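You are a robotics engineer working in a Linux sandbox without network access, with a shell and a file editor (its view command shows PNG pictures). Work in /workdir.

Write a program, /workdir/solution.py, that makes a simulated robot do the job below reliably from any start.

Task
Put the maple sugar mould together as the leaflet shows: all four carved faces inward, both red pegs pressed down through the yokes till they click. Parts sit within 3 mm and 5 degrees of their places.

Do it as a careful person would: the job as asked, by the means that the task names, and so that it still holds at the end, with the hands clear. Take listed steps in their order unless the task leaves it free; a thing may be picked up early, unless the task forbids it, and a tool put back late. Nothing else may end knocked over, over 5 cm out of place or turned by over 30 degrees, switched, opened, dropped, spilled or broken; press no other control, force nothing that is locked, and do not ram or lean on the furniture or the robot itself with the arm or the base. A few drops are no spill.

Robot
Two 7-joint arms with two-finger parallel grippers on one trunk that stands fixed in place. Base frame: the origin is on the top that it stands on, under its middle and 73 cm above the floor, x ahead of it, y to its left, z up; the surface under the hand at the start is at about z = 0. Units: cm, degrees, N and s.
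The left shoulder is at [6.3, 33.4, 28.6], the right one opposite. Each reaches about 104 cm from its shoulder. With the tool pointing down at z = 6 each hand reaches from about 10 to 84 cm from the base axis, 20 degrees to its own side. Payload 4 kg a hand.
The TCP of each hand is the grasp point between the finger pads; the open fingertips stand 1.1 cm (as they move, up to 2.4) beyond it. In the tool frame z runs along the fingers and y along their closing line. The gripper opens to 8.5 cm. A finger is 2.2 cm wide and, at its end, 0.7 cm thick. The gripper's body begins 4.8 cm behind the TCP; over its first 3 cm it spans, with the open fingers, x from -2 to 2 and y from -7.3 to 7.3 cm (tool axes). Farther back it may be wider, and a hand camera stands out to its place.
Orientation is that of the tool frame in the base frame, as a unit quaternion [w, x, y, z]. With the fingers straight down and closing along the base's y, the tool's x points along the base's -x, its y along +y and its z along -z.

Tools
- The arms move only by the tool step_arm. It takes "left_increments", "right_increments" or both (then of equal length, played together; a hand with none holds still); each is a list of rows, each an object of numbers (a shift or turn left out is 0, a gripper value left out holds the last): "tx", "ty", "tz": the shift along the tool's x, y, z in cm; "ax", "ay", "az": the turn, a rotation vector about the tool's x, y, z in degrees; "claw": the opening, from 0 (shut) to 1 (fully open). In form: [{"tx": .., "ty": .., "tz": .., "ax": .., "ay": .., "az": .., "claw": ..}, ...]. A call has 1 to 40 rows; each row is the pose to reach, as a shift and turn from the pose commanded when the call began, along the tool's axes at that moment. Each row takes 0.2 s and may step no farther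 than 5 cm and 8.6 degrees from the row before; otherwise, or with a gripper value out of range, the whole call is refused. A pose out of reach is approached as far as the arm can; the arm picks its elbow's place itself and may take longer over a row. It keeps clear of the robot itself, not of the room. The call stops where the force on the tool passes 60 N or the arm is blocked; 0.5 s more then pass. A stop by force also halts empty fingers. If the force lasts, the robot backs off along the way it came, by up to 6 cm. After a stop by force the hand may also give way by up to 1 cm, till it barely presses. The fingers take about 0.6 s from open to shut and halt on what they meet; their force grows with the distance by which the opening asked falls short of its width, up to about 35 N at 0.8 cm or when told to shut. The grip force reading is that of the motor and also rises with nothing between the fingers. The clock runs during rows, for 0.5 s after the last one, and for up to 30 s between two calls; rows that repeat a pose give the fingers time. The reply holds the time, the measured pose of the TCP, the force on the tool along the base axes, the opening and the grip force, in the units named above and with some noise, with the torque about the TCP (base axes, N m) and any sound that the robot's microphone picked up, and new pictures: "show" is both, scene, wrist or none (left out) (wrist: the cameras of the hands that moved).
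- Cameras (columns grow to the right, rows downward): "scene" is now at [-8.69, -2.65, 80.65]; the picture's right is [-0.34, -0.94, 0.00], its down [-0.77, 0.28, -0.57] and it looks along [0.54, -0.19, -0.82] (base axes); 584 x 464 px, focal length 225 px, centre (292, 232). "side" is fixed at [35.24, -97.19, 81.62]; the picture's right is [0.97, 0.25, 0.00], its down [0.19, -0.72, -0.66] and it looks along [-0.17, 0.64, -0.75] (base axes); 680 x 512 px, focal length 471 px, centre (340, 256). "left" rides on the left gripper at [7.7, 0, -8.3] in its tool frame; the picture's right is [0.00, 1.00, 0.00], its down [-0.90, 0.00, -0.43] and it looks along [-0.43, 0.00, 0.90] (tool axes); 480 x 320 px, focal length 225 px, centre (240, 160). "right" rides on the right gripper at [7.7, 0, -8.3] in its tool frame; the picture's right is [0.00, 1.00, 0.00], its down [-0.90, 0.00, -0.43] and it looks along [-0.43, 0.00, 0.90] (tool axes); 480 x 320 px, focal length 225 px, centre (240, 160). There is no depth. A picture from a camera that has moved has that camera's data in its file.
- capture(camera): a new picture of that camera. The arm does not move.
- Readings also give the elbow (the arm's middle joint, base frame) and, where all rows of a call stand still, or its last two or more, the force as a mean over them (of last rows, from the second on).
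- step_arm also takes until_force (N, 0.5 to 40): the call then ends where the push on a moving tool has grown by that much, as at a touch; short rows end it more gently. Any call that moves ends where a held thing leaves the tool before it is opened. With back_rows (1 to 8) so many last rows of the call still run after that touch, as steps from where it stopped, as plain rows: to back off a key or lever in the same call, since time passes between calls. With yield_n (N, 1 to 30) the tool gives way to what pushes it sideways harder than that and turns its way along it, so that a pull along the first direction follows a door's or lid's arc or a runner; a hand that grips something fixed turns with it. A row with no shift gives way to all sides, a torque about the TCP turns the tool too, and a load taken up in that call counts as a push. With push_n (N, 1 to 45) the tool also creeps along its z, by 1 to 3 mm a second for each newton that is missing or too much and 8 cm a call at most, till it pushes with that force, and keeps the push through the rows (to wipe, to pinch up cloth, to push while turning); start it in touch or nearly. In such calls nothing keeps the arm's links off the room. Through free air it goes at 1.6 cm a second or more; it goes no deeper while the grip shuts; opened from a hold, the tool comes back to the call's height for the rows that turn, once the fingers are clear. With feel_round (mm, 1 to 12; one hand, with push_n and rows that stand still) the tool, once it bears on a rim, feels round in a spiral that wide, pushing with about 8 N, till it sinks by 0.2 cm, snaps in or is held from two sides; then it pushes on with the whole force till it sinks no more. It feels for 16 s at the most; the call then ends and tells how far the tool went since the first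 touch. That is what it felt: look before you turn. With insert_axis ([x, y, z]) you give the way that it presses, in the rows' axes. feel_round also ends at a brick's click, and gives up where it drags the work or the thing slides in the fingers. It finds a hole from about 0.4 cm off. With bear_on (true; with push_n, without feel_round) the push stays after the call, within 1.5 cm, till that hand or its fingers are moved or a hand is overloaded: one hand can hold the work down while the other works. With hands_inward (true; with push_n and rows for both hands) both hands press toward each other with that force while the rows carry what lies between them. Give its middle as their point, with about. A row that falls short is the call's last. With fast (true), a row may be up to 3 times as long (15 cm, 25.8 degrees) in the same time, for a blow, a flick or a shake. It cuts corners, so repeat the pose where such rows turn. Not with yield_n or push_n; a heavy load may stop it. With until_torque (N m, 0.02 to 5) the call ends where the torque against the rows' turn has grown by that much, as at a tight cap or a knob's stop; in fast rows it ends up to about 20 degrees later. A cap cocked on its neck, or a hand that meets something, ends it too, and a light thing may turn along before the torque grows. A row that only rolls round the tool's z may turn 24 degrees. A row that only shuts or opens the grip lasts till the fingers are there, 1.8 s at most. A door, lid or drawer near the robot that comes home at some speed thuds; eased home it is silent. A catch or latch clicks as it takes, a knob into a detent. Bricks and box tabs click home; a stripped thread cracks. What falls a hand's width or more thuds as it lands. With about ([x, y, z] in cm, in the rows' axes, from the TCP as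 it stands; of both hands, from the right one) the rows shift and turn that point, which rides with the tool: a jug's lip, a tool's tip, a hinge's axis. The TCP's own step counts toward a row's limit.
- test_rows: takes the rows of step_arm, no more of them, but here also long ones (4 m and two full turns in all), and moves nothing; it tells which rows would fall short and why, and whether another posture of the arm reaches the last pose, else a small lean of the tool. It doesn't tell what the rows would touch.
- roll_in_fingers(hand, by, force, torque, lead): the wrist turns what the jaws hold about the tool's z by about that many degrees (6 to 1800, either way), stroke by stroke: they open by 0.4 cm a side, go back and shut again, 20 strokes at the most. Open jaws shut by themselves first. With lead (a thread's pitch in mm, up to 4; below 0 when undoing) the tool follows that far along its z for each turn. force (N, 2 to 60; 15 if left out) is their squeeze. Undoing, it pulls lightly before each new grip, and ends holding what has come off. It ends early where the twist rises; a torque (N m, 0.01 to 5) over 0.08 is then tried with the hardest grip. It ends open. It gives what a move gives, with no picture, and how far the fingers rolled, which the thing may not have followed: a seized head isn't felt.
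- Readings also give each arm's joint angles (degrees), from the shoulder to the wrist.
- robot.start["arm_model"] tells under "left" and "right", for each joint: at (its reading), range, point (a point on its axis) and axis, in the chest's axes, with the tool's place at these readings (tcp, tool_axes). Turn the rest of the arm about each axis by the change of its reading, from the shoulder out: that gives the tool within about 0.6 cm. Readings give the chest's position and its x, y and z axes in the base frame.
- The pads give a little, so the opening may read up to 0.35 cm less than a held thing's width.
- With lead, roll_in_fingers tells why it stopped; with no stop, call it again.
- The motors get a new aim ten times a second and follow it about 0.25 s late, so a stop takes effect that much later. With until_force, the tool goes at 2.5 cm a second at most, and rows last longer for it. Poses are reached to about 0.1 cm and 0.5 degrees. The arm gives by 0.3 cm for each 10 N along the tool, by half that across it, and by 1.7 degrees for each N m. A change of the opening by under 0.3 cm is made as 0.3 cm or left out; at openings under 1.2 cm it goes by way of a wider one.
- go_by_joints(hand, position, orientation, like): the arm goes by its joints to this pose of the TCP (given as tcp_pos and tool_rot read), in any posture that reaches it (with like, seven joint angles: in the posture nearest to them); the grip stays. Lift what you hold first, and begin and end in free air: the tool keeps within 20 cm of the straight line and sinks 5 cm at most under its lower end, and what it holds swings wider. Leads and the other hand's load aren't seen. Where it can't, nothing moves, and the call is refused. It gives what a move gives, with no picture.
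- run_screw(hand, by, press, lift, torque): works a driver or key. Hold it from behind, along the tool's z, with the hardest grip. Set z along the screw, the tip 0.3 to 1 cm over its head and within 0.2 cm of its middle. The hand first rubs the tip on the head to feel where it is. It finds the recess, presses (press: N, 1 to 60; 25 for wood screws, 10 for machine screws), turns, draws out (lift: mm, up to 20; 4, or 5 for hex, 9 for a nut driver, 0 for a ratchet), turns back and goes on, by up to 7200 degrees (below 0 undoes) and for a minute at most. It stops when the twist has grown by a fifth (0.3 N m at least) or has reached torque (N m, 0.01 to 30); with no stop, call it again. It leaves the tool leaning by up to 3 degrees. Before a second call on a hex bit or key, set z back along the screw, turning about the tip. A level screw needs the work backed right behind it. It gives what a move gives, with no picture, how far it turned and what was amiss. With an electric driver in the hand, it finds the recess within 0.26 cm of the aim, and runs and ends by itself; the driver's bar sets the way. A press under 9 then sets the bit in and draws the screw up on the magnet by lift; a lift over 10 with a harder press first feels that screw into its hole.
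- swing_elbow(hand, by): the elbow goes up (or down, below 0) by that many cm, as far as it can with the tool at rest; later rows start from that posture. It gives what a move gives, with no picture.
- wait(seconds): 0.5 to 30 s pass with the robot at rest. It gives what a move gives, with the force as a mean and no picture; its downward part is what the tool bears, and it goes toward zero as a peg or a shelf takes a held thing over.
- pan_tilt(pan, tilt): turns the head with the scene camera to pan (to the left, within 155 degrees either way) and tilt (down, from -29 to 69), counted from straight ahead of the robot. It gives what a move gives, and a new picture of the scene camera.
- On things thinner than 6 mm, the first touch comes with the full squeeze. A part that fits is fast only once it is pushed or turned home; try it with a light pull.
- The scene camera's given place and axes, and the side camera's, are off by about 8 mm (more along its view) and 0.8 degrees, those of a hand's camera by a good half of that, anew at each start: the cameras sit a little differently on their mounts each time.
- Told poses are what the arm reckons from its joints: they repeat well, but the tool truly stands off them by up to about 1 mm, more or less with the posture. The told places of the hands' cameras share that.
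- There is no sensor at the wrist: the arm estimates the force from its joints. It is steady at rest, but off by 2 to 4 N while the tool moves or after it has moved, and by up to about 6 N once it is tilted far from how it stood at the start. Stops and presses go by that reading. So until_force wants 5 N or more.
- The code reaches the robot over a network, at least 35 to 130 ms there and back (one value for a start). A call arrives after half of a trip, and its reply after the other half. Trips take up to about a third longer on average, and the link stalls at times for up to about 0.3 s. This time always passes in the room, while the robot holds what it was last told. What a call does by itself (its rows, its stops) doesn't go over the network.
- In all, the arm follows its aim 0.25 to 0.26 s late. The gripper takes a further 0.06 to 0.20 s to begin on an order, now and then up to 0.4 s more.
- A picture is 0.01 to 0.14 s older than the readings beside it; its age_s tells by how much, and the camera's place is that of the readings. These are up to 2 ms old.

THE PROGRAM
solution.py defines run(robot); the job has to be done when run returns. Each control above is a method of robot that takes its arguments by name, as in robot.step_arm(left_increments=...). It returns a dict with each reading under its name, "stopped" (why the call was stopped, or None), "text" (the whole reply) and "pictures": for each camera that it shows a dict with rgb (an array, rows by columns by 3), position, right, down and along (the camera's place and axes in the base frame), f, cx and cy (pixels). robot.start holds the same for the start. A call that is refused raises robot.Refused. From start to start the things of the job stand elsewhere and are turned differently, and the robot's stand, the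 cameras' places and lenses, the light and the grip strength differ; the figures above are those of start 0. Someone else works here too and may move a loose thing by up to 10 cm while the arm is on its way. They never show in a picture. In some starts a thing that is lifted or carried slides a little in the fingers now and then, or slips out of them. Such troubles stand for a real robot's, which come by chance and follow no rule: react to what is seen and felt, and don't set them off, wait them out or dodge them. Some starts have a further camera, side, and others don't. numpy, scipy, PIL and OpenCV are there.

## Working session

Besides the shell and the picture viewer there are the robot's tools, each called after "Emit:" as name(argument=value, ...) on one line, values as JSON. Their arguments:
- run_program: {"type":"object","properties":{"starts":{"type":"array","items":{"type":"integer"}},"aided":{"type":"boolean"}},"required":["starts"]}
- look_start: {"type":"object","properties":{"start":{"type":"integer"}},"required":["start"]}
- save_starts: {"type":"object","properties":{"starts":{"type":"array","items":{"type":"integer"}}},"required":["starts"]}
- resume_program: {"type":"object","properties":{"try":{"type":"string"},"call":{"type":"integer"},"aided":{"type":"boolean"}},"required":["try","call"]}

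Start 0 reads:
time: 0.0
left_tcp_pos: [54.12, -4.26, 29.97]
left_tool_rot: [0.0, 0.0, 1.0, 0.001]
left_contact_force: [0.0, 0.0, 0.0]
left_ft_torque: [0.0, 0.0, 0.0]
left_width: 8.52
left_finger_force: 0.0
left_joint angles: [34.5, 45.1, -9.5, 40.7, 6.8, 94.6, 139.3]
left_elbow: [30.79, 16.62, 58.41]
right_tcp_pos: [42.77, -44.36, 26.64]
right_tool_rot: [0.0, 0.0, 1.0, 0.0]
right_contact_force: [0.0, 0.0, 0.0]
right_ft_torque: [0.0, 0.0, 0.0]
right_width: 8.52
right_finger_force: 0.1
right_joint angles: [14.2, 14.5, 40.0, 100.5, -10.0, 68.5, -151.4]
right_elbow: [16.8, -31.0, 69.2]
chest position: [-0.02, 0.0, 28.6]
chest axes: [[1.0, 0.0004, 0.0], [-0.0004, 1.0, 0.0], [0.0, 0.0, 1.0]]
head pan, tilt: [-19.9, 55.3]
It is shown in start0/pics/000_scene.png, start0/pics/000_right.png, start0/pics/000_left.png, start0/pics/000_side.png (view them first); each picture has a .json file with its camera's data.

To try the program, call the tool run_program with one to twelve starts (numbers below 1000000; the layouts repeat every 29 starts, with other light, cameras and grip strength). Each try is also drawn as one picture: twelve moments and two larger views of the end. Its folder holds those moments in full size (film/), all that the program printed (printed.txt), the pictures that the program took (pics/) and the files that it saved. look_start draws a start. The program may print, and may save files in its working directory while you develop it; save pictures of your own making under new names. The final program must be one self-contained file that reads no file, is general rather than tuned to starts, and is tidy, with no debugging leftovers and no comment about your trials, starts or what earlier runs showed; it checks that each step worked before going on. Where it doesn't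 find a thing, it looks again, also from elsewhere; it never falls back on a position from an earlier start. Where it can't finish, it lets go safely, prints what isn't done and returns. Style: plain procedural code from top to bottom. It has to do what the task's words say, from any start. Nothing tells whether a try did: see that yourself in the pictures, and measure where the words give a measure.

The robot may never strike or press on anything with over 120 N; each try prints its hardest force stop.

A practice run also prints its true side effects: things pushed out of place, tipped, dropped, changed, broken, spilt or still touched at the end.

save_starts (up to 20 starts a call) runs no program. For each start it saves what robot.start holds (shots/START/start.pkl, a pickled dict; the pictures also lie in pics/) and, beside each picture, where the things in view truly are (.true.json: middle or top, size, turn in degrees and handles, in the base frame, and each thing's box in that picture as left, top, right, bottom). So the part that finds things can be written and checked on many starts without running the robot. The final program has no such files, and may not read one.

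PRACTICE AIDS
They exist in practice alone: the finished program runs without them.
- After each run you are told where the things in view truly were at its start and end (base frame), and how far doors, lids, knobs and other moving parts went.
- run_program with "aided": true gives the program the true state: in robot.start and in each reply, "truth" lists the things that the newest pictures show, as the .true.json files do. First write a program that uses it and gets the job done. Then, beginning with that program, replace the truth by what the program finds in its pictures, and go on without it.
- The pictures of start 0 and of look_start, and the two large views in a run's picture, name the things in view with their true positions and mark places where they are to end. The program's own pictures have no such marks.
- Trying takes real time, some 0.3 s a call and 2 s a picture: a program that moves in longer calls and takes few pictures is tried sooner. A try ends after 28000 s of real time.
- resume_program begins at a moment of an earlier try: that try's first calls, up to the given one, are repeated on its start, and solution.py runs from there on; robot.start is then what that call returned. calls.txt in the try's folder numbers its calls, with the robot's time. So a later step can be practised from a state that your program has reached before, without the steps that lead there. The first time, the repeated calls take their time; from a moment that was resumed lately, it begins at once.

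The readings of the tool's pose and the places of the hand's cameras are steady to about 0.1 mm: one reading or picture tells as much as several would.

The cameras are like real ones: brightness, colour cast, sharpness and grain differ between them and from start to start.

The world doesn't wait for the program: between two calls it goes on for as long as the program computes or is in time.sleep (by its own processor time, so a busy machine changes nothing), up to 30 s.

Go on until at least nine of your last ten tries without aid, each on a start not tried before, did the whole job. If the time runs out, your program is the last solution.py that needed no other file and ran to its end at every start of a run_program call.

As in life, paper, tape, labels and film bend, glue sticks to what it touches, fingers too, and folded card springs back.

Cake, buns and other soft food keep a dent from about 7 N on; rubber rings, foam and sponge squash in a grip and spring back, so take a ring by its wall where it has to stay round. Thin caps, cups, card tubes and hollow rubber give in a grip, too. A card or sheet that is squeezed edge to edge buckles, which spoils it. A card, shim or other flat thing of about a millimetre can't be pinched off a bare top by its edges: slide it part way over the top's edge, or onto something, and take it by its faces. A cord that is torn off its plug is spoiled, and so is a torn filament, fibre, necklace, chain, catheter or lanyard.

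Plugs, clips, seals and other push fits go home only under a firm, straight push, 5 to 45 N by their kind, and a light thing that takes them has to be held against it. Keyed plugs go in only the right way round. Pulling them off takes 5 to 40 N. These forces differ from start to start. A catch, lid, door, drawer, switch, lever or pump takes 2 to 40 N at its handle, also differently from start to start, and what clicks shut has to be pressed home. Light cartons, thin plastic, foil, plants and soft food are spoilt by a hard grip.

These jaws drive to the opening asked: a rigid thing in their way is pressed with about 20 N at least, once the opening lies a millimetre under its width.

```bash
cd /workdir; ls -laR . | head -60; cat start0/pics/*.json; nproc; free -g; python3 -V; pip list 2>/dev/null | head -50
```

```text
.:
total 16
drwxr-xr-x  4 agent agent 4096 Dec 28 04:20 .
drwxr-xr-x 22 root  root  4096 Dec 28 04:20 ..
drwxr-xr-x  2 agent agent 4096 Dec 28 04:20 pics
drwxr-xr-x  3 agent agent 4096 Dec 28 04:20 start0

./pics:
total 8
drwxr-xr-x 2 agent agent 4096 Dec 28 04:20 .
drwxr-xr-x 4 agent agent 4096 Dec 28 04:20 ..

./start0:
total 12
drwxr-xr-x 3 agent agent 4096 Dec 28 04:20 .
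drwxr-xr-x 4 agent agent 4096 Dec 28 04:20 ..
drwxr-xr-x 2 agent agent 4096 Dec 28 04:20 pics

./start0/pics:
total 1372
drwxr-xr-x 2 agent agent   4096 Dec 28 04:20 .
drwxr-xr-x 3 agent agent   4096 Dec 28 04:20 ..
-rw-r--r-- 1 agent agent    192 Jan  1  1970 000_left.json
-rw-r--r-- 1 agent agent 225326 Jan  1  1970 000_left.png
-rw-r--r-- 1 agent agent    194 Jan  1  1970 000_right.json
-rw-r--r-- 1 agent agent 252271 Jan  1  1970 000_right.png
-rw-r--r-- 1 agent agent    194 Jan  1  1970 000_scene.json
-rw-r--r-- 1 agent agent 411384 Jan  1  1970 000_scene.png
-rw-r--r-- 1 agent agent    194 Jan  1  1970 000_side.json
-rw-r--r-- 1 agent agent 483146 Jan  1  1970 000_side.png
{"position": [46.48, -4.24, 38.32], "right": [0.0001, 1.0, 0.0019], "down": [0.9026, -0.0009, 0.4305], "along": [0.4305, 0.0016, -0.9026], "f": 224.7, "cx": 240.0, "cy": 160.0, "age_s": 0.026}{"position": [35.09, -44.33, 34.91], "right": [-0.0001, 1.0, -0.001], "down": [0.9025, 0.0006, 0.4306], "along": [0.4306, -0.0009, -0.9025], "f": 224.7, "cx": 240.0, "cy": 160.0, "age_s": 0.037}{"position": [-8.69, -2.65, 80.65], "right": [-0.3395, -0.9406, 0.0], "down": [-0.7732, 0.2791, -0.5695], "along": [0.5357, -0.1934, -0.822], "f": 224.6, "cx": 292.0, "cy": 232.0, "age_s": 0.02}{"position": [35.24, -97.19, 81.62], "right": [0.9673, 0.2536, 0.0], "down": [0.1897, -0.7236, -0.6636], "along": [-0.1683, 0.6419, -0.748], "f": 470.9, "cx": 340.0, "cy": 256.0, "age_s": 0.055}2
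               total        used        free      shared  buff/cache   available
Mem:               3           0           3           0           0           3
Swap:              0           0           0
Python 3.13.15
```

View /workdir/start0/pics/000_scene.png

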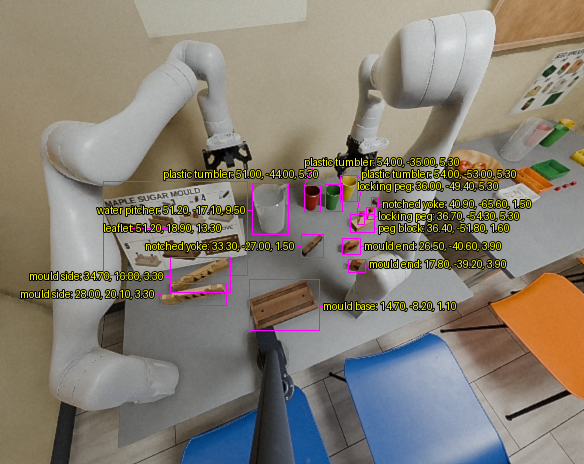

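View /workdir/start0/pics/000_right.png

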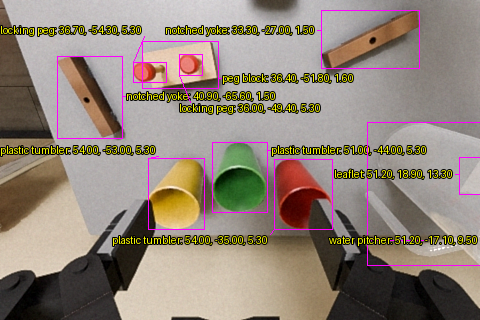

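View /workdir/start0/pics/000_left.png

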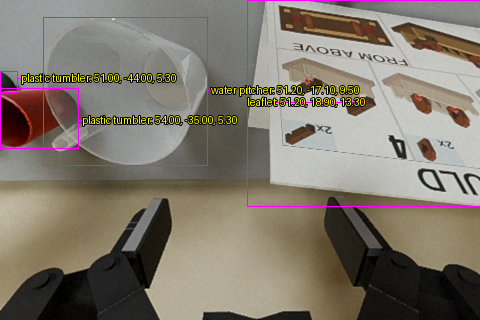

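View /workdir/start0/pics/000_side.png

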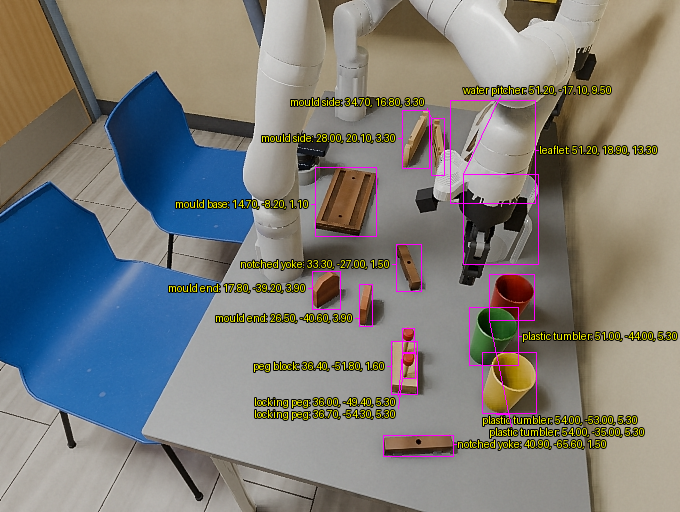

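Emit:
save_starts(starts=[0,1,2,3,4,5,6,7,8,9,10,11,12,13,14,15,16,17,18,19])

```text
shots/0: start.pkl, pics/000_scene.true.json, pics/000_right.true.json, pics/000_left.true.json, pics/000_side.true.json
shots/1: start.pkl, pics/000_scene.true.json, pics/000_right.true.json, pics/000_left.true.json, pics/000_side.true.json
shots/2: start.pkl, pics/000_scene.true.json, pics/000_right.true.json, pics/000_left.true.json, pics/000_side.true.json
shots/3: start.pkl, pics/000_scene.true.json, pics/000_right.true.json, pics/000_left.true.json, pics/000_side.true.json
shots/4: start.pkl, pics/000_scene.true.json, pics/000_right.true.json, pics/000_left.true.json, pics/000_side.true.json
shots/5: start.pkl, pics/000_scene.true.json, pics/000_right.true.json, pics/000_left.true.json, pics/000_side.true.json
shots/6: start.pkl, pics/000_scene.true.json, pics/000_right.true.json, pics/000_left.true.json, pics/000_side.true.json
shots/7: start.pkl, pics/000_scene.true.json, pics/000_right.true.json, pics/000_left.true.json, pics/000_side.true.json
shots/8: start.pkl, pics/000_scene.true.json, pics/000_right.true.json, pics/000_left.true.json, pics/000_side.true.json
shots/9: start.pkl, pics/000_scene.true.json, pics/000_right.true.json, pics/000_left.true.json, pics/000_side.true.json
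shots/10: start.pkl, pics/000_scene.true.json, pics/000_right.true.json, pics/000_left.true.json, pics/000_side.true.json
shots/11: start.pkl, pics/000_scene.true.json, pics/000_right.true.json, pics/000_left.true.json, pics/000_side.true.json
shots/12: start.pkl, pics/000_scene.true.json, pics/000_right.true.json, pics/000_left.true.json, pics/000_side.true.json
shots/13: start.pkl, pics/000_scene.true.json, pics/000_right.true.json, pics/000_left.true.json, pics/000_side.true.json
shots/14: start.pkl, pics/000_scene.true.json, pics/000_right.true.json, pics/000_left.true.json, pics/000_side.true.json
shots/15: start.pkl, pics/000_scene.true.json, pics/000_right.true.json, pics/000_left.true.json, pics/000_side.true.json
shots/16: start.pkl, pics/000_scene.true.json, pics/000_right.true.json, pics/000_left.true.json, pics/000_side.true.json
shots/17: start.pkl, pics/000_scene.true.json, pics/000_right.true.json, pics/000_left.true.json, pics/000_side.true.json
shots/18: start.pkl, pics/000_scene.true.json, pics/000_right.true.json, pics/000_left.true.json, pics/000_side.true.json
shots/19: start.pkl, pics/000_scene.true.json, pics/000_right.true.json, pics/000_left.true.json, pics/000_side.true.json
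```

```bash
cd /workdir; ls -R shots | head -40; cat shots/0/pics/*scene*.true.json; python3 -c "
import pickle
d=pickle.load(open('shots/0/start.pkl','rb'))
for k,v in d.items():
    if k=='pictures':
        for c,p in v.items(): print(c,{a:(b if a!='rgb' else b.shape) for a,b in p.items()})
    else: print(k,':',v)
"; python3 -c "import numpy,scipy,cv2,PIL;print(numpy.__version__,scipy.__version__,cv2.__version__,PIL.__version__)"; python3 -c "import matplotlib"; python3 -c "import numba"; which gcc
```

```text
shots:
0
1
10
11
12
13
14
15
16
17
18
19
2
3
4
5
6
7
8
9

shots/0:
pics
start.pkl

shots/0/pics:
000_left.json
000_left.png
000_left.true.json
000_right.json
000_right.png
000_right.true.json
000_scene.json
000_scene.png
000_scene.true.json
000_side.json
000_side.png
000_side.true.json

{"time_s": 0.0, "things": [{"name": "mould base", "centre": [14.7, -8.2, 1.1], "size": [22.0, 11.0, 2.2], "yaw": 91.0, "tilt": 0, "foot_top_z": [0.0, 2.2], "box": [249, 279, 319, 330]}, {"name": "mould side", "centre": [28.0, 20.1, 3.3], "size": [20.0, 1.5, 6.6], "yaw": -97.0, "tilt": 0, "foot_top_z": [0.0, 6.6], "box": [161, 283, 226, 305]}, {"name": "mould end", "centre": [17.8, -39.2, 3.9], "size": [6.2, 1.4, 7.8], "yaw": -125.0, "tilt": 0, "foot_top_z": [0.0, 7.8], "box": [348, 259, 365, 272]}, {"name": "notched yoke", "centre": [40.9, -65.6, 1.5], "size": [2.0, 11.2, 3.0], "yaw": -73.0, "tilt": 0, "foot_top_z": [0.0, 3.0], "box": [371, 197, 378, 207]}, {"name": "mould side", "centre": [34.7, 16.8, 3.3], "size": [20.0, 1.5, 6.6], "yaw": -79.0, "tilt": 0, "foot_top_z": [0.0, 6.6], "box": [170, 257, 230, 292]}, {"name": "mould end", "centre": [26.5, -40.6, 3.9], "size": [6.2, 1.4, 7.8], "yaw": -89.0, "tilt": 0, "foot_top_z": [0.0, 7.8], "box": [342, 238, 360, 254]}, {"name":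 "notched yoke", "centre": [33.3, -27.0, 1.5], "size": [2.0, 11.2, 3.0], "yaw": 26.0, "tilt": 0, "foot_top_z": [0.0, 3.0], "box": [301, 234, 323, 257]}, {"name": "locking peg", "centre": [36.0, -49.4, 5.3], "size": [2.0, 2.0, 9.5], "yaw": 99.0, "tilt": 0, "foot_top_z": [0.6, 10.1], "box": [357, 211, 364, 224]}, {"name": "locking peg", "centre": [36.7, -54.3, 5.3], "size": [2.0, 2.0, 9.5], "yaw": 99.0, "tilt": 0, "foot_top_z": [0.6, 10.1], "box": [366, 207, 374, 219]}, {"name": "plastic tumbler", "centre": [51.0, -44.0, 5.3], "size": [7.2, 7.2, 10.5], "yaw": 90.0, "tilt": 0, "foot_top_z": [0.0, 10.5], "box": [325, 184, 342, 211]}, {"name": "water pitcher", "centre": [51.2, -17.1, 9.5], "size": [17.3, 12.4, 19.0], "yaw": 120.0, "tilt": 0, "foot_top_z": [0.0, 19.0], "handles": [[55.0, -23.6, 11.4]], "box": [252, 183, 288, 234]}, {"name": "plastic tumbler", "centre": [54.0, -53.0, 5.3], "size": [7.2, 7.2, 10.5], "yaw": 90.0, "tilt": 0, "foot_top_z": [0.0, 10.5], "box": [340, 175, 357, 201]}, {"name": "plastic tumbler", "centre": [54.0, -35.0, 5.3], "size": [7.2, 7.2, 10.5], "yaw": 90.0, "tilt": 0, "foot_top_z": [0.0, 10.5], "box": [304, 185, 320, 211]}, {"name": "peg block", "centre": [36.4, -51.8, 1.6], "size": [9.0, 4.4, 3.2], "yaw": -81.0, "tilt": 0, "foot_top_z": [0.0, 3.2], "box": [350, 214, 374, 232]}, {"name": "leaflet", "centre": [51.2, 18.9, 13.3], "size": [42.0, 19.3, 26.5], "yaw": -98.0, "tilt": 0, "foot_top_z": [0.0, 26.5], "box": [103, 181, 247, 275]}]}stopped : None
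text : time: 0.0
left_tcp_pos: [54.12, -4.26, 29.97]
left_tool_rot: [0.0, 0.0, 1.0, 0.001]
left_contact_force: [0.0, 0.0, 0.0]
left_ft_torque: [0.0, 0.0, 0.0]
left_width: 8.52
left_finger_force: 0.0
left_joint angles: [34.5, 45.1, -9.5, 40.7, 6.8, 94.6, 139.3]
left_elbow: [30.79, 16.62, 58.41]
right_tcp_pos: [42.77, -44.36, 26.64]
right_tool_rot: [0.0, 0.0, 1.0, 0.0]
right_contact_force: [0.0, 0.0, 0.0]
right_ft_torque: [0.0, 0.0, 0.0]
right_width: 8.52
right_finger_force: 0.1
right_joint angles: [14.2, 14.5, 40.0, 100.5, -10.0, 68.5, -151.4]
right_elbow: [16.8, -31.0, 69.2]
chest position: [-0.02, 0.0, 28.6]
chest axes: [[1.0, 0.0004, 0.0], [-0.0004, 1.0, 0.0], [0.0, 0.0, 1.0]]
head pan, tilt: [-19.9, 55.3]
time : 0.0
left_tcp_pos : [54.12, -4.26, 29.97]
left_tool_rot : [0.0, 0.0, 1.0, 0.001]
left_contact_force : [0.0, 0.0, 0.0]
left_ft_torque : [0.0, 0.0, 0.0]
left_width : 8.52
left_finger_force : 0.0
left_joint angles : [34.5, 45.1, -9.5, 40.7, 6.8, 94.6, 139.3]
left_elbow : [30.79, 16.62, 58.41]
right_tcp_pos : [42.77, -44.36, 26.64]
right_tool_rot : [0.0, 0.0, 1.0, 0.0]
right_contact_force : [0.0, 0.0, 0.0]
right_ft_torque : [0.0, 0.0, 0.0]
right_width : 8.52
right_finger_force : 0.1
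right_joint angles : [14.2, 14.5, 40.0, 100.5, -10.0, 68.5, -151.4]
right_elbow : [16.8, -31.0, 69.2]
chest position : [-0.02, 0.0, 28.6]
chest axes : [[1.0, 0.0004, 0.0], [-0.0004, 1.0, 0.0], [0.0, 0.0, 1.0]]
head pan, tilt : [-19.9, 55.3]
scene {'position': array([-8.69, -2.65, 80.65]), 'right': array([-0.3395, -0.9406,  0.    ]), 'down': array([-0.7732,  0.2791, -0.5695]), 'along': array([ 0.5357, -0.1934, -0.822 ]), 'f': 224.6, 'cx': 292.0, 'cy': 232.0, 'age_s': 0.02, 'rgb': (464, 584, 3)}
right {'position': array([ 35.09, -44.33,  34.91]), 'right': array([-1.e-04,  1.e+00, -1.e-03]), 'down': array([9.025e-01, 6.000e-04, 4.306e-01]), 'along': array([ 4.306e-01, -9.000e-04, -9.025e-01]), 'f': 224.7, 'cx': 240.0, 'cy': 160.0, 'age_s': 0.037, 'rgb': (320, 480, 3)}
left {'position': array([46.48, -4.24, 38.32]), 'right': array([1.0e-04, 1.0e+00, 1.9e-03]), 'down': array([ 9.026e-01, -9.000e-04,  4.305e-01]), 'along': array([ 0.4305,  0.0016, -0.9026]), 'f': 224.7, 'cx': 240.0, 'cy': 160.0, 'age_s': 0.026, 'rgb': (320, 480, 3)}
side {'position': array([ 35.24, -97.19,  81.62]), 'right': array([0.9673, 0.2536, 0.    ]), 'down': array([ 0.1897, -0.7236, -0.6636]), 'along': array([-0.1683,  0.6419, -0.748 ]), 'f': 470.9, 'cx': 340.0, 'cy': 256.0, 'age_s': 0.055, 'rgb': (512, 680, 3)}
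arm_model : {'left': {'at': [34.53, 45.08, -9.46, 40.75, 6.83, 94.62, 139.3], 'range': [[-175.0, 175.0], [-126.0, 126.0], [-175.0, 175.0], [2.0, 145.0], [-175.0, 175.0], [-117.0, 117.0], [-175.0, 175.0]], 'point': [[6.0, 33.0, -12.83], [6.3, 33.44, 0.0], [18.94, 25.52, 14.86], [30.79, 16.6, 29.79], [46.13, 2.57, 31.51], [54.12, -4.33, 32.34], [54.11, -4.3, 15.6]], 'axis': [[0.0, 0.0, -1.0], [0.5669, 0.8238, 0.0], [0.5834, -0.4014, 0.7061], [0.6548, 0.7468, -0.1164], [0.7557, -0.6502, 0.079], [0.6521, 0.7581, 0.0021], [0.0002, 0.0026, -1.0]], 'slides': [False, False, False, False, False, False, False], 'tcp': [54.12, -4.26, 1.39], 'tool_axes': [[-1.0, 0.0, -0.0002], [0.0, 1.0, 0.0026], [0.0002, 0.0026, -1.0]]}, 'right': {'at': [14.16, 14.53, 39.97, 100.53, -9.97, 68.51, -151.4], 'range': [[-175.0, 175.0], [-126.0, 126.0], [-175.0, 175.0], [2.0, 145.0], [-175.0, 175.0], [-117.0, 117.0], [-175.0, 175.0]], 'point': [[6.0, -33.0, -12.83], [6.13, -33.52, 0.0], [11.4, -32.85, 20.37], [16.79, -30.99, 40.63], [34.09, -39.69, 32.9], [42.75, -44.39, 29.03], [42.77, -44.38, 12.28]], 'axis': [[0.0, 0.0, 1.0], [-0.2447, 0.9696, 0.0], [-0.2432, -0.0614, -0.968], [0.4155, 0.8952, -0.1611], [-0.8173, 0.4451, 0.3659], [0.4783, 0.8782, -0.0001], [-0.0003, 0.0003, 1.0]], 'slides': [False, False, False, False, False, False, False], 'tcp': [42.77, -44.39, -1.92], 'tool_axes': [[-1.0, -0.0005, -0.0003], [-0.0005, 1.0, -0.0003], [0.0003, -0.0003, -1.0]]}}
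2.3.5 1.16.1 4.12.0 12.3.0Traceback (most recent call last):
  File "<string>", line 1, in <module>
    import matplotlib
ModuleNotFoundError: No module named 'matplotlib'
Traceback (most recent call last):
  File "<string>", line 1, in <module>
    import numba
ModuleNotFoundError: No module named 'numba'
which: no gcc in (/usr/local/sbin:/usr/local/bin:/usr/sbin:/usr/bin:/sbin:/bin)
```

Emit:
save_starts(starts=[20,21,22,23,24,25,26,27,28])

```text
shots/20: start.pkl, pics/000_scene.true.json, pics/000_right.true.json, pics/000_left.true.json, pics/000_side.true.json
shots/21: start.pkl, pics/000_scene.true.json, pics/000_right.true.json, pics/000_left.true.json, pics/000_side.true.json
shots/22: start.pkl, pics/000_scene.true.json, pics/000_right.true.json, pics/000_left.true.json, pics/000_side.true.json
shots/23: start.pkl, pics/000_scene.true.json, pics/000_right.true.json, pics/000_left.true.json, pics/000_side.true.json
shots/24: start.pkl, pics/000_scene.true.json, pics/000_right.true.json, pics/000_left.true.json, pics/000_side.true.json
shots/25: start.pkl, pics/000_scene.true.json, pics/000_right.true.json, pics/000_left.true.json, pics/000_side.true.json
shots/26: start.pkl, pics/000_scene.true.json, pics/000_right.true.json, pics/000_left.true.json, pics/000_side.true.json
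shots/27: start.pkl, pics/000_scene.true.json, pics/000_right.true.json, pics/000_left.true.json, pics/000_side.true.json
shots/28: start.pkl, pics/000_scene.true.json, pics/000_right.true.json, pics/000_left.true.json, pics/000_side.true.json
```

```bash
cd /workdir; mkdir -p dev; cat > dev/lst.py <<'E'
import json,glob,pickle,sys
for s in range(29):
    T={}
    for f in glob.glob(f'shots/{s}/pics/*.true.json'):
        for t in json.load(open(f))['things']:
            T[(t['name'],tuple(t['centre']))]=t
    d=pickle.load(open(f'shots/{s}/start.pkl','rb'))
    print('==',s,list(d['pictures']),d['left_tcp_pos'],d['right_tcp_pos'],d['chest position'],d['head pan, tilt'], d['pictures']['scene']['position'], d['pictures']['scene']['f'],d['pictures']['left']['f'])
    print('   '+'; '.join(f"{k[0].replace('mould ','').replace('plastic ','').replace('notched ','').replace('locking ','')} {t['centre'][0]},{t['centre'][1]} y{t['yaw']:.0f}"+(f" tilt{t['tilt']}" if t['tilt'] else '') for k,t in sorted(T.items()) if k[0]!='locking peg'))
E
python3 dev/lst.py
```

```text
== 0 ['scene', 'right', 'left', 'side'] [54.12, -4.26, 29.97] [42.77, -44.36, 26.64] [-0.02, 0.0, 28.6] [-19.9, 55.3] [-8.69 -2.65 80.65] 224.6 224.7
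   leaflet 51.2,18.9 y-98; base 14.7,-8.2 y91; end 17.8,-39.2 y-125; end 26.5,-40.6 y-89; side 28.0,20.1 y-97; side 34.7,16.8 y-79; yoke 33.3,-27.0 y26; yoke 40.9,-65.6 y-73; peg block 36.4,-51.8 y-81; tumbler 51.0,-44.0 y90; tumbler 54.0,-53.0 y90; tumbler 54.0,-35.0 y90; water pitcher 51.2,-17.1 y120Traceback (most recent call last):
  File "/workdir/dev/lst.py", line 8, in <module>
    print('==',s,list(d['pictures']),d['left_tcp_pos'],d['right_tcp_pos'],d['chest position'],d['head pan, tilt'], d['pictures']['scene']['position'], d['pictures']['scene']['f'],d['pictures']['left']['f'])
                                                                                              ~^^^^^^^^^^^^^^^^^^
KeyError: 'head pan, tilt'
```

```bash
cd /workdir; sed -i "s/d\['head pan, tilt'\]/d.get('head pan, tilt')/" dev/lst.py; python3 dev/lst.py; python3 -c "
import pickle
d=pickle.load(open('shots/1/start.pkl','rb'))
print(d['text'])"
```

```text
== 0 ['scene', 'right', 'left', 'side'] [54.12, -4.26, 29.97] [42.77, -44.36, 26.64] [-0.02, 0.0, 28.6] [-19.9, 55.3] [-8.69 -2.65 80.65] 224.6 224.7
   leaflet 51.2,18.9 y-98; base 14.7,-8.2 y91; end 17.8,-39.2 y-125; end 26.5,-40.6 y-89; side 28.0,20.1 y-97; side 34.7,16.8 y-79; yoke 33.3,-27.0 y26; yoke 40.9,-65.6 y-73; peg block 36.4,-51.8 y-81; tumbler 51.0,-44.0 y90; tumbler 54.0,-53.0 y90; tumbler 54.0,-35.0 y90; water pitcher 51.2,-17.1 y120
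== 1 ['scene', 'right', 'left', 'side'] [43.88, 13.59, 26.79] [48.61, -24.21, 24.21] [0.0, 0.01, 28.6] None [ -89.54 -112.7    88.75] 637.4 224.7
   leaflet 49.7,43.9 y-95; base 22.1,14.3 y-32; end 10.6,-3.0 y-63; end 24.3,-24.9 y-97; side 20.3,36.8 y-80; side 32.4,44.7 y-88; yoke 3.0,-21.8 y74; yoke 19.5,-39.7 y93; peg block 33.0,-30.0 y-96; tumbler 46.0,-19.0 y90; tumbler 49.0,-28.0 y90; tumbler 49.0,-10.0 y90; water pitcher 46.2,7.9 y120
== 2 ['scene', 'right', 'left', 'side'] [53.8, 7.66, 29.98] [47.65, -41.71, 24.58] [-0.02, -0.02, 28.57] None [ 36.34 -89.33  42.75] 637.4 224.7
   leaflet 46.9,35.7 y-96; base 17.9,5.0 y-109; end 17.8,-35.5 y-94; end 20.2,-23.6 y-116; side 18.5,34.6 y-84; side 24.5,37.9 y-92; yoke 10.3,-21.5 y132; yoke 29.9,-14.4 y52; peg block 30.3,-29.2 y-83; tumbler 46.0,-29.0 y90; tumbler 49.0,-38.0 y90; tumbler 49.0,-20.0 y90; water pitcher 46.2,-2.1 y120
== 3 ['scene', 'right', 'left', 'side'] [37.3, -4.9, 28.1] [46.37, -59.25, 25.31] [0.01, -0.0, 28.59] None [   7.68 -141.84   46.18] 637.4 224.7
   leaflet 51.2,20.1 y-86; base 19.5,-17.8 y157; end 17.9,-38.6 y-115; end 30.4,-33.4 y-65; side 26.2,10.1 y-71; side 35.8,18.6 y-102; yoke 15.3,-53.6 y-84; yoke 30.1,-50.9 y-20; peg block 37.6,-50.7 y-88; tumbler 51.0,-44.0 y90; tumbler 54.0,-53.0 y90; tumbler 54.0,-35.0 y90; water pitcher 51.2,-17.1 y120
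== 4 ['scene', 'right', 'left', 'side'] [42.97, 16.41, 26.01] [48.42, -24.65, 26.64] [0.01, 0.03, 28.59] None [ 12.72 -83.37  36.25] 485.0 224.7
   leaflet 53.6,40.4 y-86; base 33.4,11.8 y-86; end 12.7,-16.4 y-111; end 26.7,-20.6 y-89; side 26.4,34.6 y-72; side 36.7,41.6 y-99; yoke 19.5,-27.9 y43; yoke 21.5,6.7 y149; peg block 40.8,-24.8 y-120; tumbler 51.0,-24.0 y90; tumbler 54.0,-33.0 y90; tumbler 54.0,-15.0 y90; water pitcher 51.2,2.9 y120
== 5 ['scene', 'right', 'left', 'side'] [54.22, 3.49, 29.46] [49.95, -39.98, 27.45] [0.0, -0.01, 28.58] None [-70.42 -79.8   67.84] 637.4 224.7
   leaflet 44.4,33.9 y-99; base 20.2,8.0 y-89; end 25.9,-17.9 y-119; end 30.1,-26.1 y-93; side 23.1,36.4 y-102; side 28.7,34.0 y-89; yoke 10.3,-22.4 y-45; yoke 18.6,-35.1 y128; peg block 33.4,-41.1 y-88; tumbler 46.0,-29.0 y90; tumbler 49.0,-38.0 y90; tumbler 49.0,-20.0 y90; water pitcher 46.2,-2.1 y120
== 6 ['scene', 'right', 'left', 'side'] [48.96, 39.21, 26.45] [45.59, -6.54, 27.49] [0.01, 0.01, 28.59] None [ 22.34 -73.45  56.1 ] 510.1 224.7
   leaflet 49.6,52.1 y-88; base 21.6,23.4 y-90; end 9.2,-12.8 y-117; end 17.0,-2.2 y-73; side 10.0,52.7 y-110; side 34.0,48.8 y-90; yoke 27.5,-28.6 y110; yoke 30.7,3.3 y-96; peg block 32.8,-18.8 y-91; tumbler 46.0,-9.0 y90; tumbler 49.0,-18.0 y90; tumbler 49.0,0.0 y90; water pitcher 46.2,17.9 y120
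== 7 ['scene', 'right', 'left', 'side'] [45.01, 9.62, 24.56] [46.82, -27.68, 29.12] [0.03, 0.01, 28.58] None [ 33.36 -85.65  44.94] 540.3 224.7
   leaflet 45.3,43.7 y-86; base 18.1,10.1 y-165; end 20.6,-21.7 y-63; end 21.7,-13.8 y-83; side 21.3,46.7 y-114; side 30.2,36.5 y-91; yoke 9.3,-9.8 y-97; yoke 35.8,-35.2 y47; peg block 32.5,-24.1 y-124; tumbler 46.0,-19.0 y90; tumbler 49.0,-28.0 y90; tumbler 49.0,-10.0 y90; water pitcher 46.2,7.9 y120
== 8 ['scene', 'right', 'left', 'side'] [44.51, 11.55, 25.82] [48.04, -25.36, 32.01] [0.01, -0.01, 28.58] None [-70.    89.47  64.85] 637.4 224.7
   leaflet 55.5,34.8 y-86; base 15.7,10.6 y-87; end 23.3,-20.6 y-113; end 27.9,-27.7 y-90; side 21.9,34.3 y-75; side 36.5,30.4 y-59; yoke 18.6,-12.7 y-106; yoke 36.5,-20.8 y-144; peg block 36.0,-33.3 y-106; tumbler 51.0,-29.0 y90; tumbler 54.0,-38.0 y90; tumbler 54.0,-20.0 y90; water pitcher 51.2,-2.1 y120
== 9 ['scene', 'right', 'left', 'side'] [54.11, -4.41, 33.55] [45.51, -57.34, 25.11] [0.0, 0.0, 28.59] None [   7.79 -111.71   46.04] 541.5 224.7
   leaflet 49.6,16.5 y-84; base 16.3,-14.8 y14; end 19.2,-37.1 y-115; end 32.4,-40.2 y-89; side 21.2,12.1 y-68; side 29.7,17.2 y-100; yoke 4.4,-51.5 y-158; yoke 19.0,-61.8 y-164; peg block 34.8,-50.4 y-117; tumbler 46.0,-49.0 y90; tumbler 49.0,-58.0 y90; tumbler 49.0,-40.0 y90; water pitcher 46.2,-22.1 y120
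== 10 ['scene', 'right', 'left', 'side'] [43.77, 14.06, 32.4] [49.63, -22.14, 30.5] [0.0, -0.01, 28.58] None [-44.81 -78.84  36.62] 600.0 224.7
   leaflet 54.7,39.5 y-97; base 22.5,17.7 y-166; end 12.2,-17.6 y-122; end 16.3,-25.3 y-65; side 23.6,40.9 y-90; side 33.3,40.8 y-122; yoke 19.4,-6.0 y89; yoke 21.1,-44.9 y-128; peg block 33.9,-25.9 y-90; tumbler 51.0,-24.0 y90; tumbler 54.0,-33.0 y90; tumbler 54.0,-15.0 y90; water pitcher 51.2,2.9 y120
== 11 ['scene', 'right', 'left', 'side'] [54.28, 0.71, 33.65] [40.21, -41.75, 34.43] [0.0, 0.01, 28.58] None [  31.71 -111.8    41.57] 579.0 224.7
   leaflet 56.2,16.8 y-89; base 15.0,4.2 y-86; end 27.2,-44.5 y-87; end 31.9,-25.4 y-118; side 28.0,20.4 y-89; side 39.4,4.7 y-68; yoke 24.4,-14.1 y5; yoke 41.5,-59.8 y-72; peg block 37.1,-40.5 y-71; tumbler 51.0,-44.0 y90; tumbler 54.0,-53.0 y90; tumbler 54.0,-35.0 y90; water pitcher 51.2,-17.1 y120
== 12 ['scene', 'right', 'left', 'side'] [37.54, -1.69, 24.32] [41.24, -57.02, 31.81] [0.01, -0.01, 28.57] None [-100.48 -131.25   65.2 ] 637.4 224.7
   leaflet 49.2,22.0 y-91; base 14.8,-9.7 y82; end 13.4,-47.7 y-121; end 16.1,-31.8 y-119; side 16.5,15.1 y-64; side 25.6,16.2 y-98; yoke 30.4,-32.7 y-89; yoke 38.0,-42.2 y3; peg block 30.2,-53.1 y-94; tumbler 51.0,-44.0 y90; tumbler 54.0,-53.0 y90; tumbler 54.0,-35.0 y90; water pitcher 51.2,-17.1 y120
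== 13 ['scene', 'right', 'left', 'side'] [42.58, 17.34, 33.0] [43.9, -13.61, 28.81] [0.01, -0.01, 28.58] None [ -90.46 -126.     88.04] 637.4 224.7
   leaflet 56.7,39.0 y-92; base 26.7,11.3 y-13; end 24.4,-22.6 y-82; end 24.9,-6.2 y-78; side 27.8,34.8 y-98; side 38.1,39.9 y-79; yoke 3.6,-25.8 y91; yoke 35.7,-38.6 y13; peg block 30.1,-22.0 y-102; tumbler 51.0,-24.0 y90; tumbler 54.0,-33.0 y90; tumbler 54.0,-15.0 y90; water pitcher 51.2,2.9 y120
== 14 ['scene', 'right', 'left', 'side'] [53.98, 5.45, 33.61] [38.16, -38.69, 32.82] [0.01, -0.0, 28.57] None [ 46.25 -95.68  38.71] 637.4 224.7
   leaflet 53.8,29.9 y-100; base 20.8,4.3 y-170; end 19.9,-27.3 y-121; end 30.7,-30.6 y-80; side 19.3,30.2 y-101; side 31.1,23.0 y-59; yoke 22.2,-40.0 y-176; yoke 26.2,-18.2 y0; peg block 34.4,-46.0 y-63; tumbler 51.0,-34.0 y90; tumbler 54.0,-43.0 y90; tumbler 54.0,-25.0 y90; water pitcher 51.2,-7.1 y120
== 15 ['scene', 'right', 'left', 'side'] [44.73, 10.56, 28.11] [41.63, -34.93, 31.24] [-0.01, 0.0, 28.59] None [-63.44 -93.1   71.86] 637.4 224.7
   leaflet 54.1,27.4 y-84; base 22.3,2.6 y-162; end 17.1,-39.3 y-70; end 30.3,-21.4 y-50; side 21.9,26.7 y-109; side 35.5,27.6 y-99; yoke 7.0,-19.4 y-12; yoke 19.7,-10.2 y-74; peg block 37.9,-31.4 y-54; tumbler 51.0,-34.0 y90; tumbler 54.0,-43.0 y90; tumbler 54.0,-25.0 y90; water pitcher 51.2,-7.1 y120
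== 16 ['scene', 'right', 'left', 'side'] [45.87, 59.62, 24.15] [37.46, 3.96, 29.57] [0.0, -0.01, 28.58] None [ 22.13 -71.44  36.06] 637.4 224.7
   leaflet 44.6,47.8 y-90; base 20.5,24.3 y-107; end 11.4,1.8 y-107; end 20.0,-13.8 y-104; side 13.4,49.7 y-61; side 27.1,51.0 y-104; yoke 12.2,-12.7 y159; yoke 20.5,6.0 y-118; peg block 28.9,-18.3 y-57; tumbler 41.0,-14.0 y90; tumbler 44.0,-23.0 y90; tumbler 44.0,-5.0 y90; water pitcher 41.2,12.9 y120
== 17 ['scene', 'right', 'left', 'side'] [42.63, 49.55, 27.05] [37.53, -2.99, 28.13] [-0.0, 0.0, 28.57] None [ 50.84 -74.37  38.15] 637.4 224.7
   leaflet 55.6,48.4 y-91; base 30.2,20.6 y104; end 21.0,-21.5 y-122; end 26.4,-1.1 y-124; side 20.5,44.8 y-61; side 38.9,43.7 y-113; yoke 3.9,12.7 y-88; yoke 16.8,23.2 y155; peg block 33.5,-23.7 y-53; tumbler 51.0,-14.0 y90; tumbler 54.0,-23.0 y90; tumbler 54.0,-5.0 y90; water pitcher 51.2,12.9 y120
== 18 ['scene', 'right', 'left', 'side'] [45.28, 47.1, 25.5] [37.37, -4.33, 28.45] [-0.01, -0.01, 28.57] None [ 29.43 -73.49  35.7 ] 615.8 224.7
   leaflet 50.5,48.0 y-89; base 26.1,25.0 y165; end 17.4,-2.6 y-104; end 30.9,-18.8 y-86; side 24.4,50.1 y-86; side 33.2,45.3 y-100; yoke 22.0,-20.9 y121; yoke 34.1,10.9 y-102; peg block 40.0,-17.2 y-114; tumbler 51.0,-14.0 y90; tumbler 54.0,-23.0 y90; tumbler 54.0,-5.0 y90; water pitcher 51.2,12.9 y120
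== 19 ['scene', 'right', 'left', 'side'] [43.72, 14.32, 28.99] [48.1, -25.31, 30.31] [0.01, -0.0, 28.57] None [  9.12  14.17 114.15] 519.6 224.7
   leaflet 47.5,40.5 y-94; base 19.0,11.1 y73; end 12.5,-11.8 y-106; end 27.1,-16.0 y-129; side 20.4,40.7 y-109; side 31.7,31.2 y-97; yoke 20.2,-24.6 y111; yoke 31.0,-29.3 y167; peg block 42.5,-23.9 y-89; tumbler 51.0,-24.0 y90; tumbler 54.0,-33.0 y90; tumbler 54.0,-15.0 y90; water pitcher 51.2,2.9 y120
== 20 ['scene', 'right', 'left', 'side'] [37.65, -0.81, 24.84] [47.92, -50.26, 24.19] [0.01, -0.0, 28.58] None [   6.25 -103.69   56.37] 572.7 224.7
   leaflet 48.7,19.8 y-90; base 15.2,-3.5 y94; end 13.0,-48.3 y-79; end 28.2,-35.0 y-115; side 20.7,19.5 y-104; side 33.9,21.0 y-76; yoke 25.9,-22.3 y-2; yoke 30.7,-57.9 y-49; peg block 33.0,-45.9 y-81; tumbler 51.0,-44.0 y90; tumbler 54.0,-53.0 y90; tumbler 54.0,-35.0 y90; water pitcher 51.2,-17.1 y120
== 21 ['scene', 'right', 'left', 'side'] [42.94, 33.36, 30.46] [45.66, -5.04, 26.55] [0.01, 0.01, 28.59] None [  21.58 -113.34   55.35] 637.4 224.7
   leaflet 56.4,50.0 y-92; base 24.4,21.9 y174; end 11.8,-13.6 y-77; end 27.7,4.8 y-77; side 27.1,41.1 y-82; side 34.8,43.0 y-102; yoke 16.5,-20.3 y-173; yoke 17.0,0.3 y-74; peg block 31.6,-26.5 y-99; tumbler 51.0,-14.0 y90; tumbler 54.0,-23.0 y90; tumbler 54.0,-5.0 y90; water pitcher 51.2,12.9 y120
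== 22 ['scene', 'right', 'left', 'side'] [38.55, 25.14, 33.87] [43.89, -13.93, 25.19] [-0.0, -0.02, 28.58] None [ -64.24 -132.99   84.4 ] 637.4 224.7
   leaflet 52.8,41.2 y-90; base 27.9,13.8 y-176; end 17.5,-26.9 y-79; end 26.4,-15.6 y-58; side 16.7,36.4 y-113; side 36.8,36.7 y-100; yoke 16.0,1.3 y-96; yoke 32.7,-35.0 y-4; peg block 37.1,-21.2 y-91; tumbler 51.0,-24.0 y90; tumbler 54.0,-33.0 y90; tumbler 54.0,-15.0 y90; water pitcher 51.2,2.9 y120
== 23 ['scene', 'right', 'left', 'side'] [43.83, 32.14, 30.09] [44.61, -11.16, 30.94] [0.04, -0.0, 28.59] None [-76.73  86.84  70.79] 637.4 224.7
   leaflet 53.4,38.8 y-81; base 26.4,15.1 y-88; end 14.4,-11.8 y-61; end 25.4,-21.8 y-59; side 23.5,38.1 y-59; side 35.8,30.4 y-90; yoke 8.6,3.2 y12; yoke 16.6,-22.2 y-45; peg block 33.9,-28.0 y-87; tumbler 51.0,-24.0 y90; tumbler 54.0,-33.0 y90; tumbler 54.0,-15.0 y90; water pitcher 51.2,2.9 y120
== 24 ['scene', 'right', 'left', 'side'] [54.04, -5.88, 31.64] [38.18, -38.55, 30.59] [-0.01, -0.0, 28.6] None [-89.95 -88.59  40.66] 637.4 224.7
   leaflet 51.6,28.1 y-98; base 18.8,-4.3 y91; end 27.1,-37.0 y-57; end 33.5,-21.4 y-121; side 22.4,32.3 y-125; side 31.1,24.6 y-90; yoke 7.1,-15.6 y27; yoke 29.3,-51.9 y-34; peg block 37.1,-40.3 y-100; tumbler 51.0,-34.0 y90; tumbler 54.0,-43.0 y90; tumbler 54.0,-25.0 y90; water pitcher 51.2,-7.1 y120
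== 25 ['scene', 'right', 'left', 'side'] [43.37, 15.07, 32.56] [49.97, -21.41, 24.19] [-0.0, -0.01, 28.58] None [  51.08 -115.73   49.11] 637.4 224.7
   leaflet 55.9,41.2 y-90; base 33.4,11.5 y-93; end 19.8,-21.5 y-53; end 34.6,-18.7 y-63; side 14.3,26.4 y-99; side 28.5,39.2 y-109; yoke 26.6,-19.5 y6; yoke 44.3,-28.2 y-177; peg block 36.1,-33.1 y-89; tumbler 51.0,-24.0 y90; tumbler 54.0,-33.0 y90; tumbler 54.0,-15.0 y90; water pitcher 51.2,2.9 y120
== 26 ['scene', 'right', 'left', 'side'] [44.53, 38.11, 32.33] [37.57, -2.71, 31.45] [-0.01, 0.01, 28.59] None [-34.39 -69.24  49.95] 553.7 224.7
   leaflet 54.3,47.5 y-93; base 24.7,28.2 y-15; end 12.7,3.5 y-125; end 15.7,-4.6 y-83; side 23.8,50.8 y-105; side 35.5,49.0 y-68; yoke 33.3,6.8 y98; yoke 41.0,-33.2 y87; peg block 38.5,-18.7 y-91; tumbler 51.0,-14.0 y90; tumbler 54.0,-23.0 y90; tumbler 54.0,-5.0 y90; water pitcher 51.2,12.9 y120
== 27 ['scene', 'right', 'left', 'side'] [54.36, -0.06, 32.72] [49.03, -56.57, 26.26] [-0.02, -0.0, 28.59] None [  11.08 -108.56   37.37] 497.8 224.7
   leaflet 51.3,15.3 y-90; base 14.0,-17.9 y-4; end 19.0,-54.6 y-110; end 29.4,-44.4 y-83; side 14.6,1.2 y-97; side 27.3,1.2 y-119; yoke 17.1,-38.8 y-18; yoke 29.2,-30.3 y6; peg block 35.9,-57.4 y-95; tumbler 46.0,-49.0 y90; tumbler 49.0,-58.0 y90; tumbler 49.0,-40.0 y90; water pitcher 46.2,-22.1 y120
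== 28 ['scene', 'right', 'left', 'side'] [47.88, 25.76, 26.57] [42.28, -18.07, 33.01] [-0.01, 0.0, 28.57] None [  8.88 -74.31  49.58] 540.0 224.7
   leaflet 46.5,43.5 y-87; base 21.7,18.8 y-86; end 15.2,-9.3 y-99; end 20.5,-17.5 y-92; side 19.2,47.3 y-95; side 32.3,32.0 y-91; yoke 15.7,-22.2 y13; yoke 26.8,-1.8 y-26; peg block 36.9,-27.4 y-102; tumbler 46.0,-19.0 y90; tumbler 49.0,-28.0 y90; tumbler 49.0,-10.0 y90; water pitcher 46.2,7.9 y120
time: 0.0
left_tcp_pos: [43.88, 13.59, 26.79]
left_tool_rot: [0.0, 0.0, 1.0, 0.0]
left_contact_force: [0.0, 0.0, 0.0]
left_ft_torque: [0.0, 0.0, 0.0]
left_width: 8.52
left_finger_force: 0.1
left_joint angles: [-0.2, 22.7, -38.8, 91.1, 14.8, 71.4, 138.9]
left_elbow: [21.8, 33.72, 67.61]
right_tcp_pos: [48.61, -24.21, 24.21]
right_tool_rot: [0.0, -0.001, 1.0, 0.0]
right_contact_force: [0.0, 0.0, 0.0]
right_ft_torque: [0.0, 0.0, 0.0]
right_width: 8.52
right_finger_force: 0.1
right_joint angles: [-23.7, 30.4, -54.6, 92.2, 25.9, 71.0, 144.3]
right_elbow: [24.81, -42.09, 65.11]
chest position: [0.0, 0.01, 28.6]
chest axes: [[1.0, 0.0004, 0.0], [-0.0004, 1.0, 0.0], [0.0, 0.0, 1.0]]
```

```bash
cd /workdir; cat > dev/mont.py <<'E'
import pickle,sys,numpy as np,cv2
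cam=sys.argv[1]; ss=[int(x) for x in sys.argv[3:]]
ims=[]
for s in ss:
    d=pickle.load(open(f'shots/{s}/start.pkl','rb'))
    im=d['pictures'][cam]['rgb'][:,:,::-1].copy()
    print(s,im.shape)
    im=cv2.resize(im,(560,420),interpolation=cv2.INTER_AREA)
    cv2.putText(im,str(s),(5,25),0,0.9,(0,255,255),2)
    ims.append(im)
while len(ims)%3: ims.append(ims[0]*0)
cv2.imwrite(sys.argv[2],np.vstack([np.hstack(ims[i:i+3]) for i in range(0,len(ims),3)]))
E
python3 dev/mont.py scene dev/m1.png 1 2 3 4 5 6 7 8 9; python3 dev/mont.py side dev/m2.png 1 2 3 4 5 6 7 8 9; python3 dev/mont.py left dev/m3.png 1 2 3 4 5 6 7 8 9
```

```text
1 (464, 584, 3)
2 (464, 584, 3)
3 (464, 584, 3)
4 (464, 584, 3)
5 (464, 584, 3)
6 (464, 584, 3)
7 (464, 584, 3)
8 (464, 584, 3)
9 (464, 584, 3)
1 (512, 680, 3)
2 (512, 680, 3)
3 (512, 680, 3)
4 (512, 680, 3)
5 (512, 680, 3)
6 (512, 680, 3)
7 (512, 680, 3)
8 (512, 680, 3)
9 (512, 680, 3)
1 (320, 480, 3)
2 (320, 480, 3)
3 (320, 480, 3)
4 (320, 480, 3)
5 (320, 480, 3)
6 (320, 480, 3)
7 (320, 480, 3)
8 (320, 480, 3)
9 (320, 480, 3)
```

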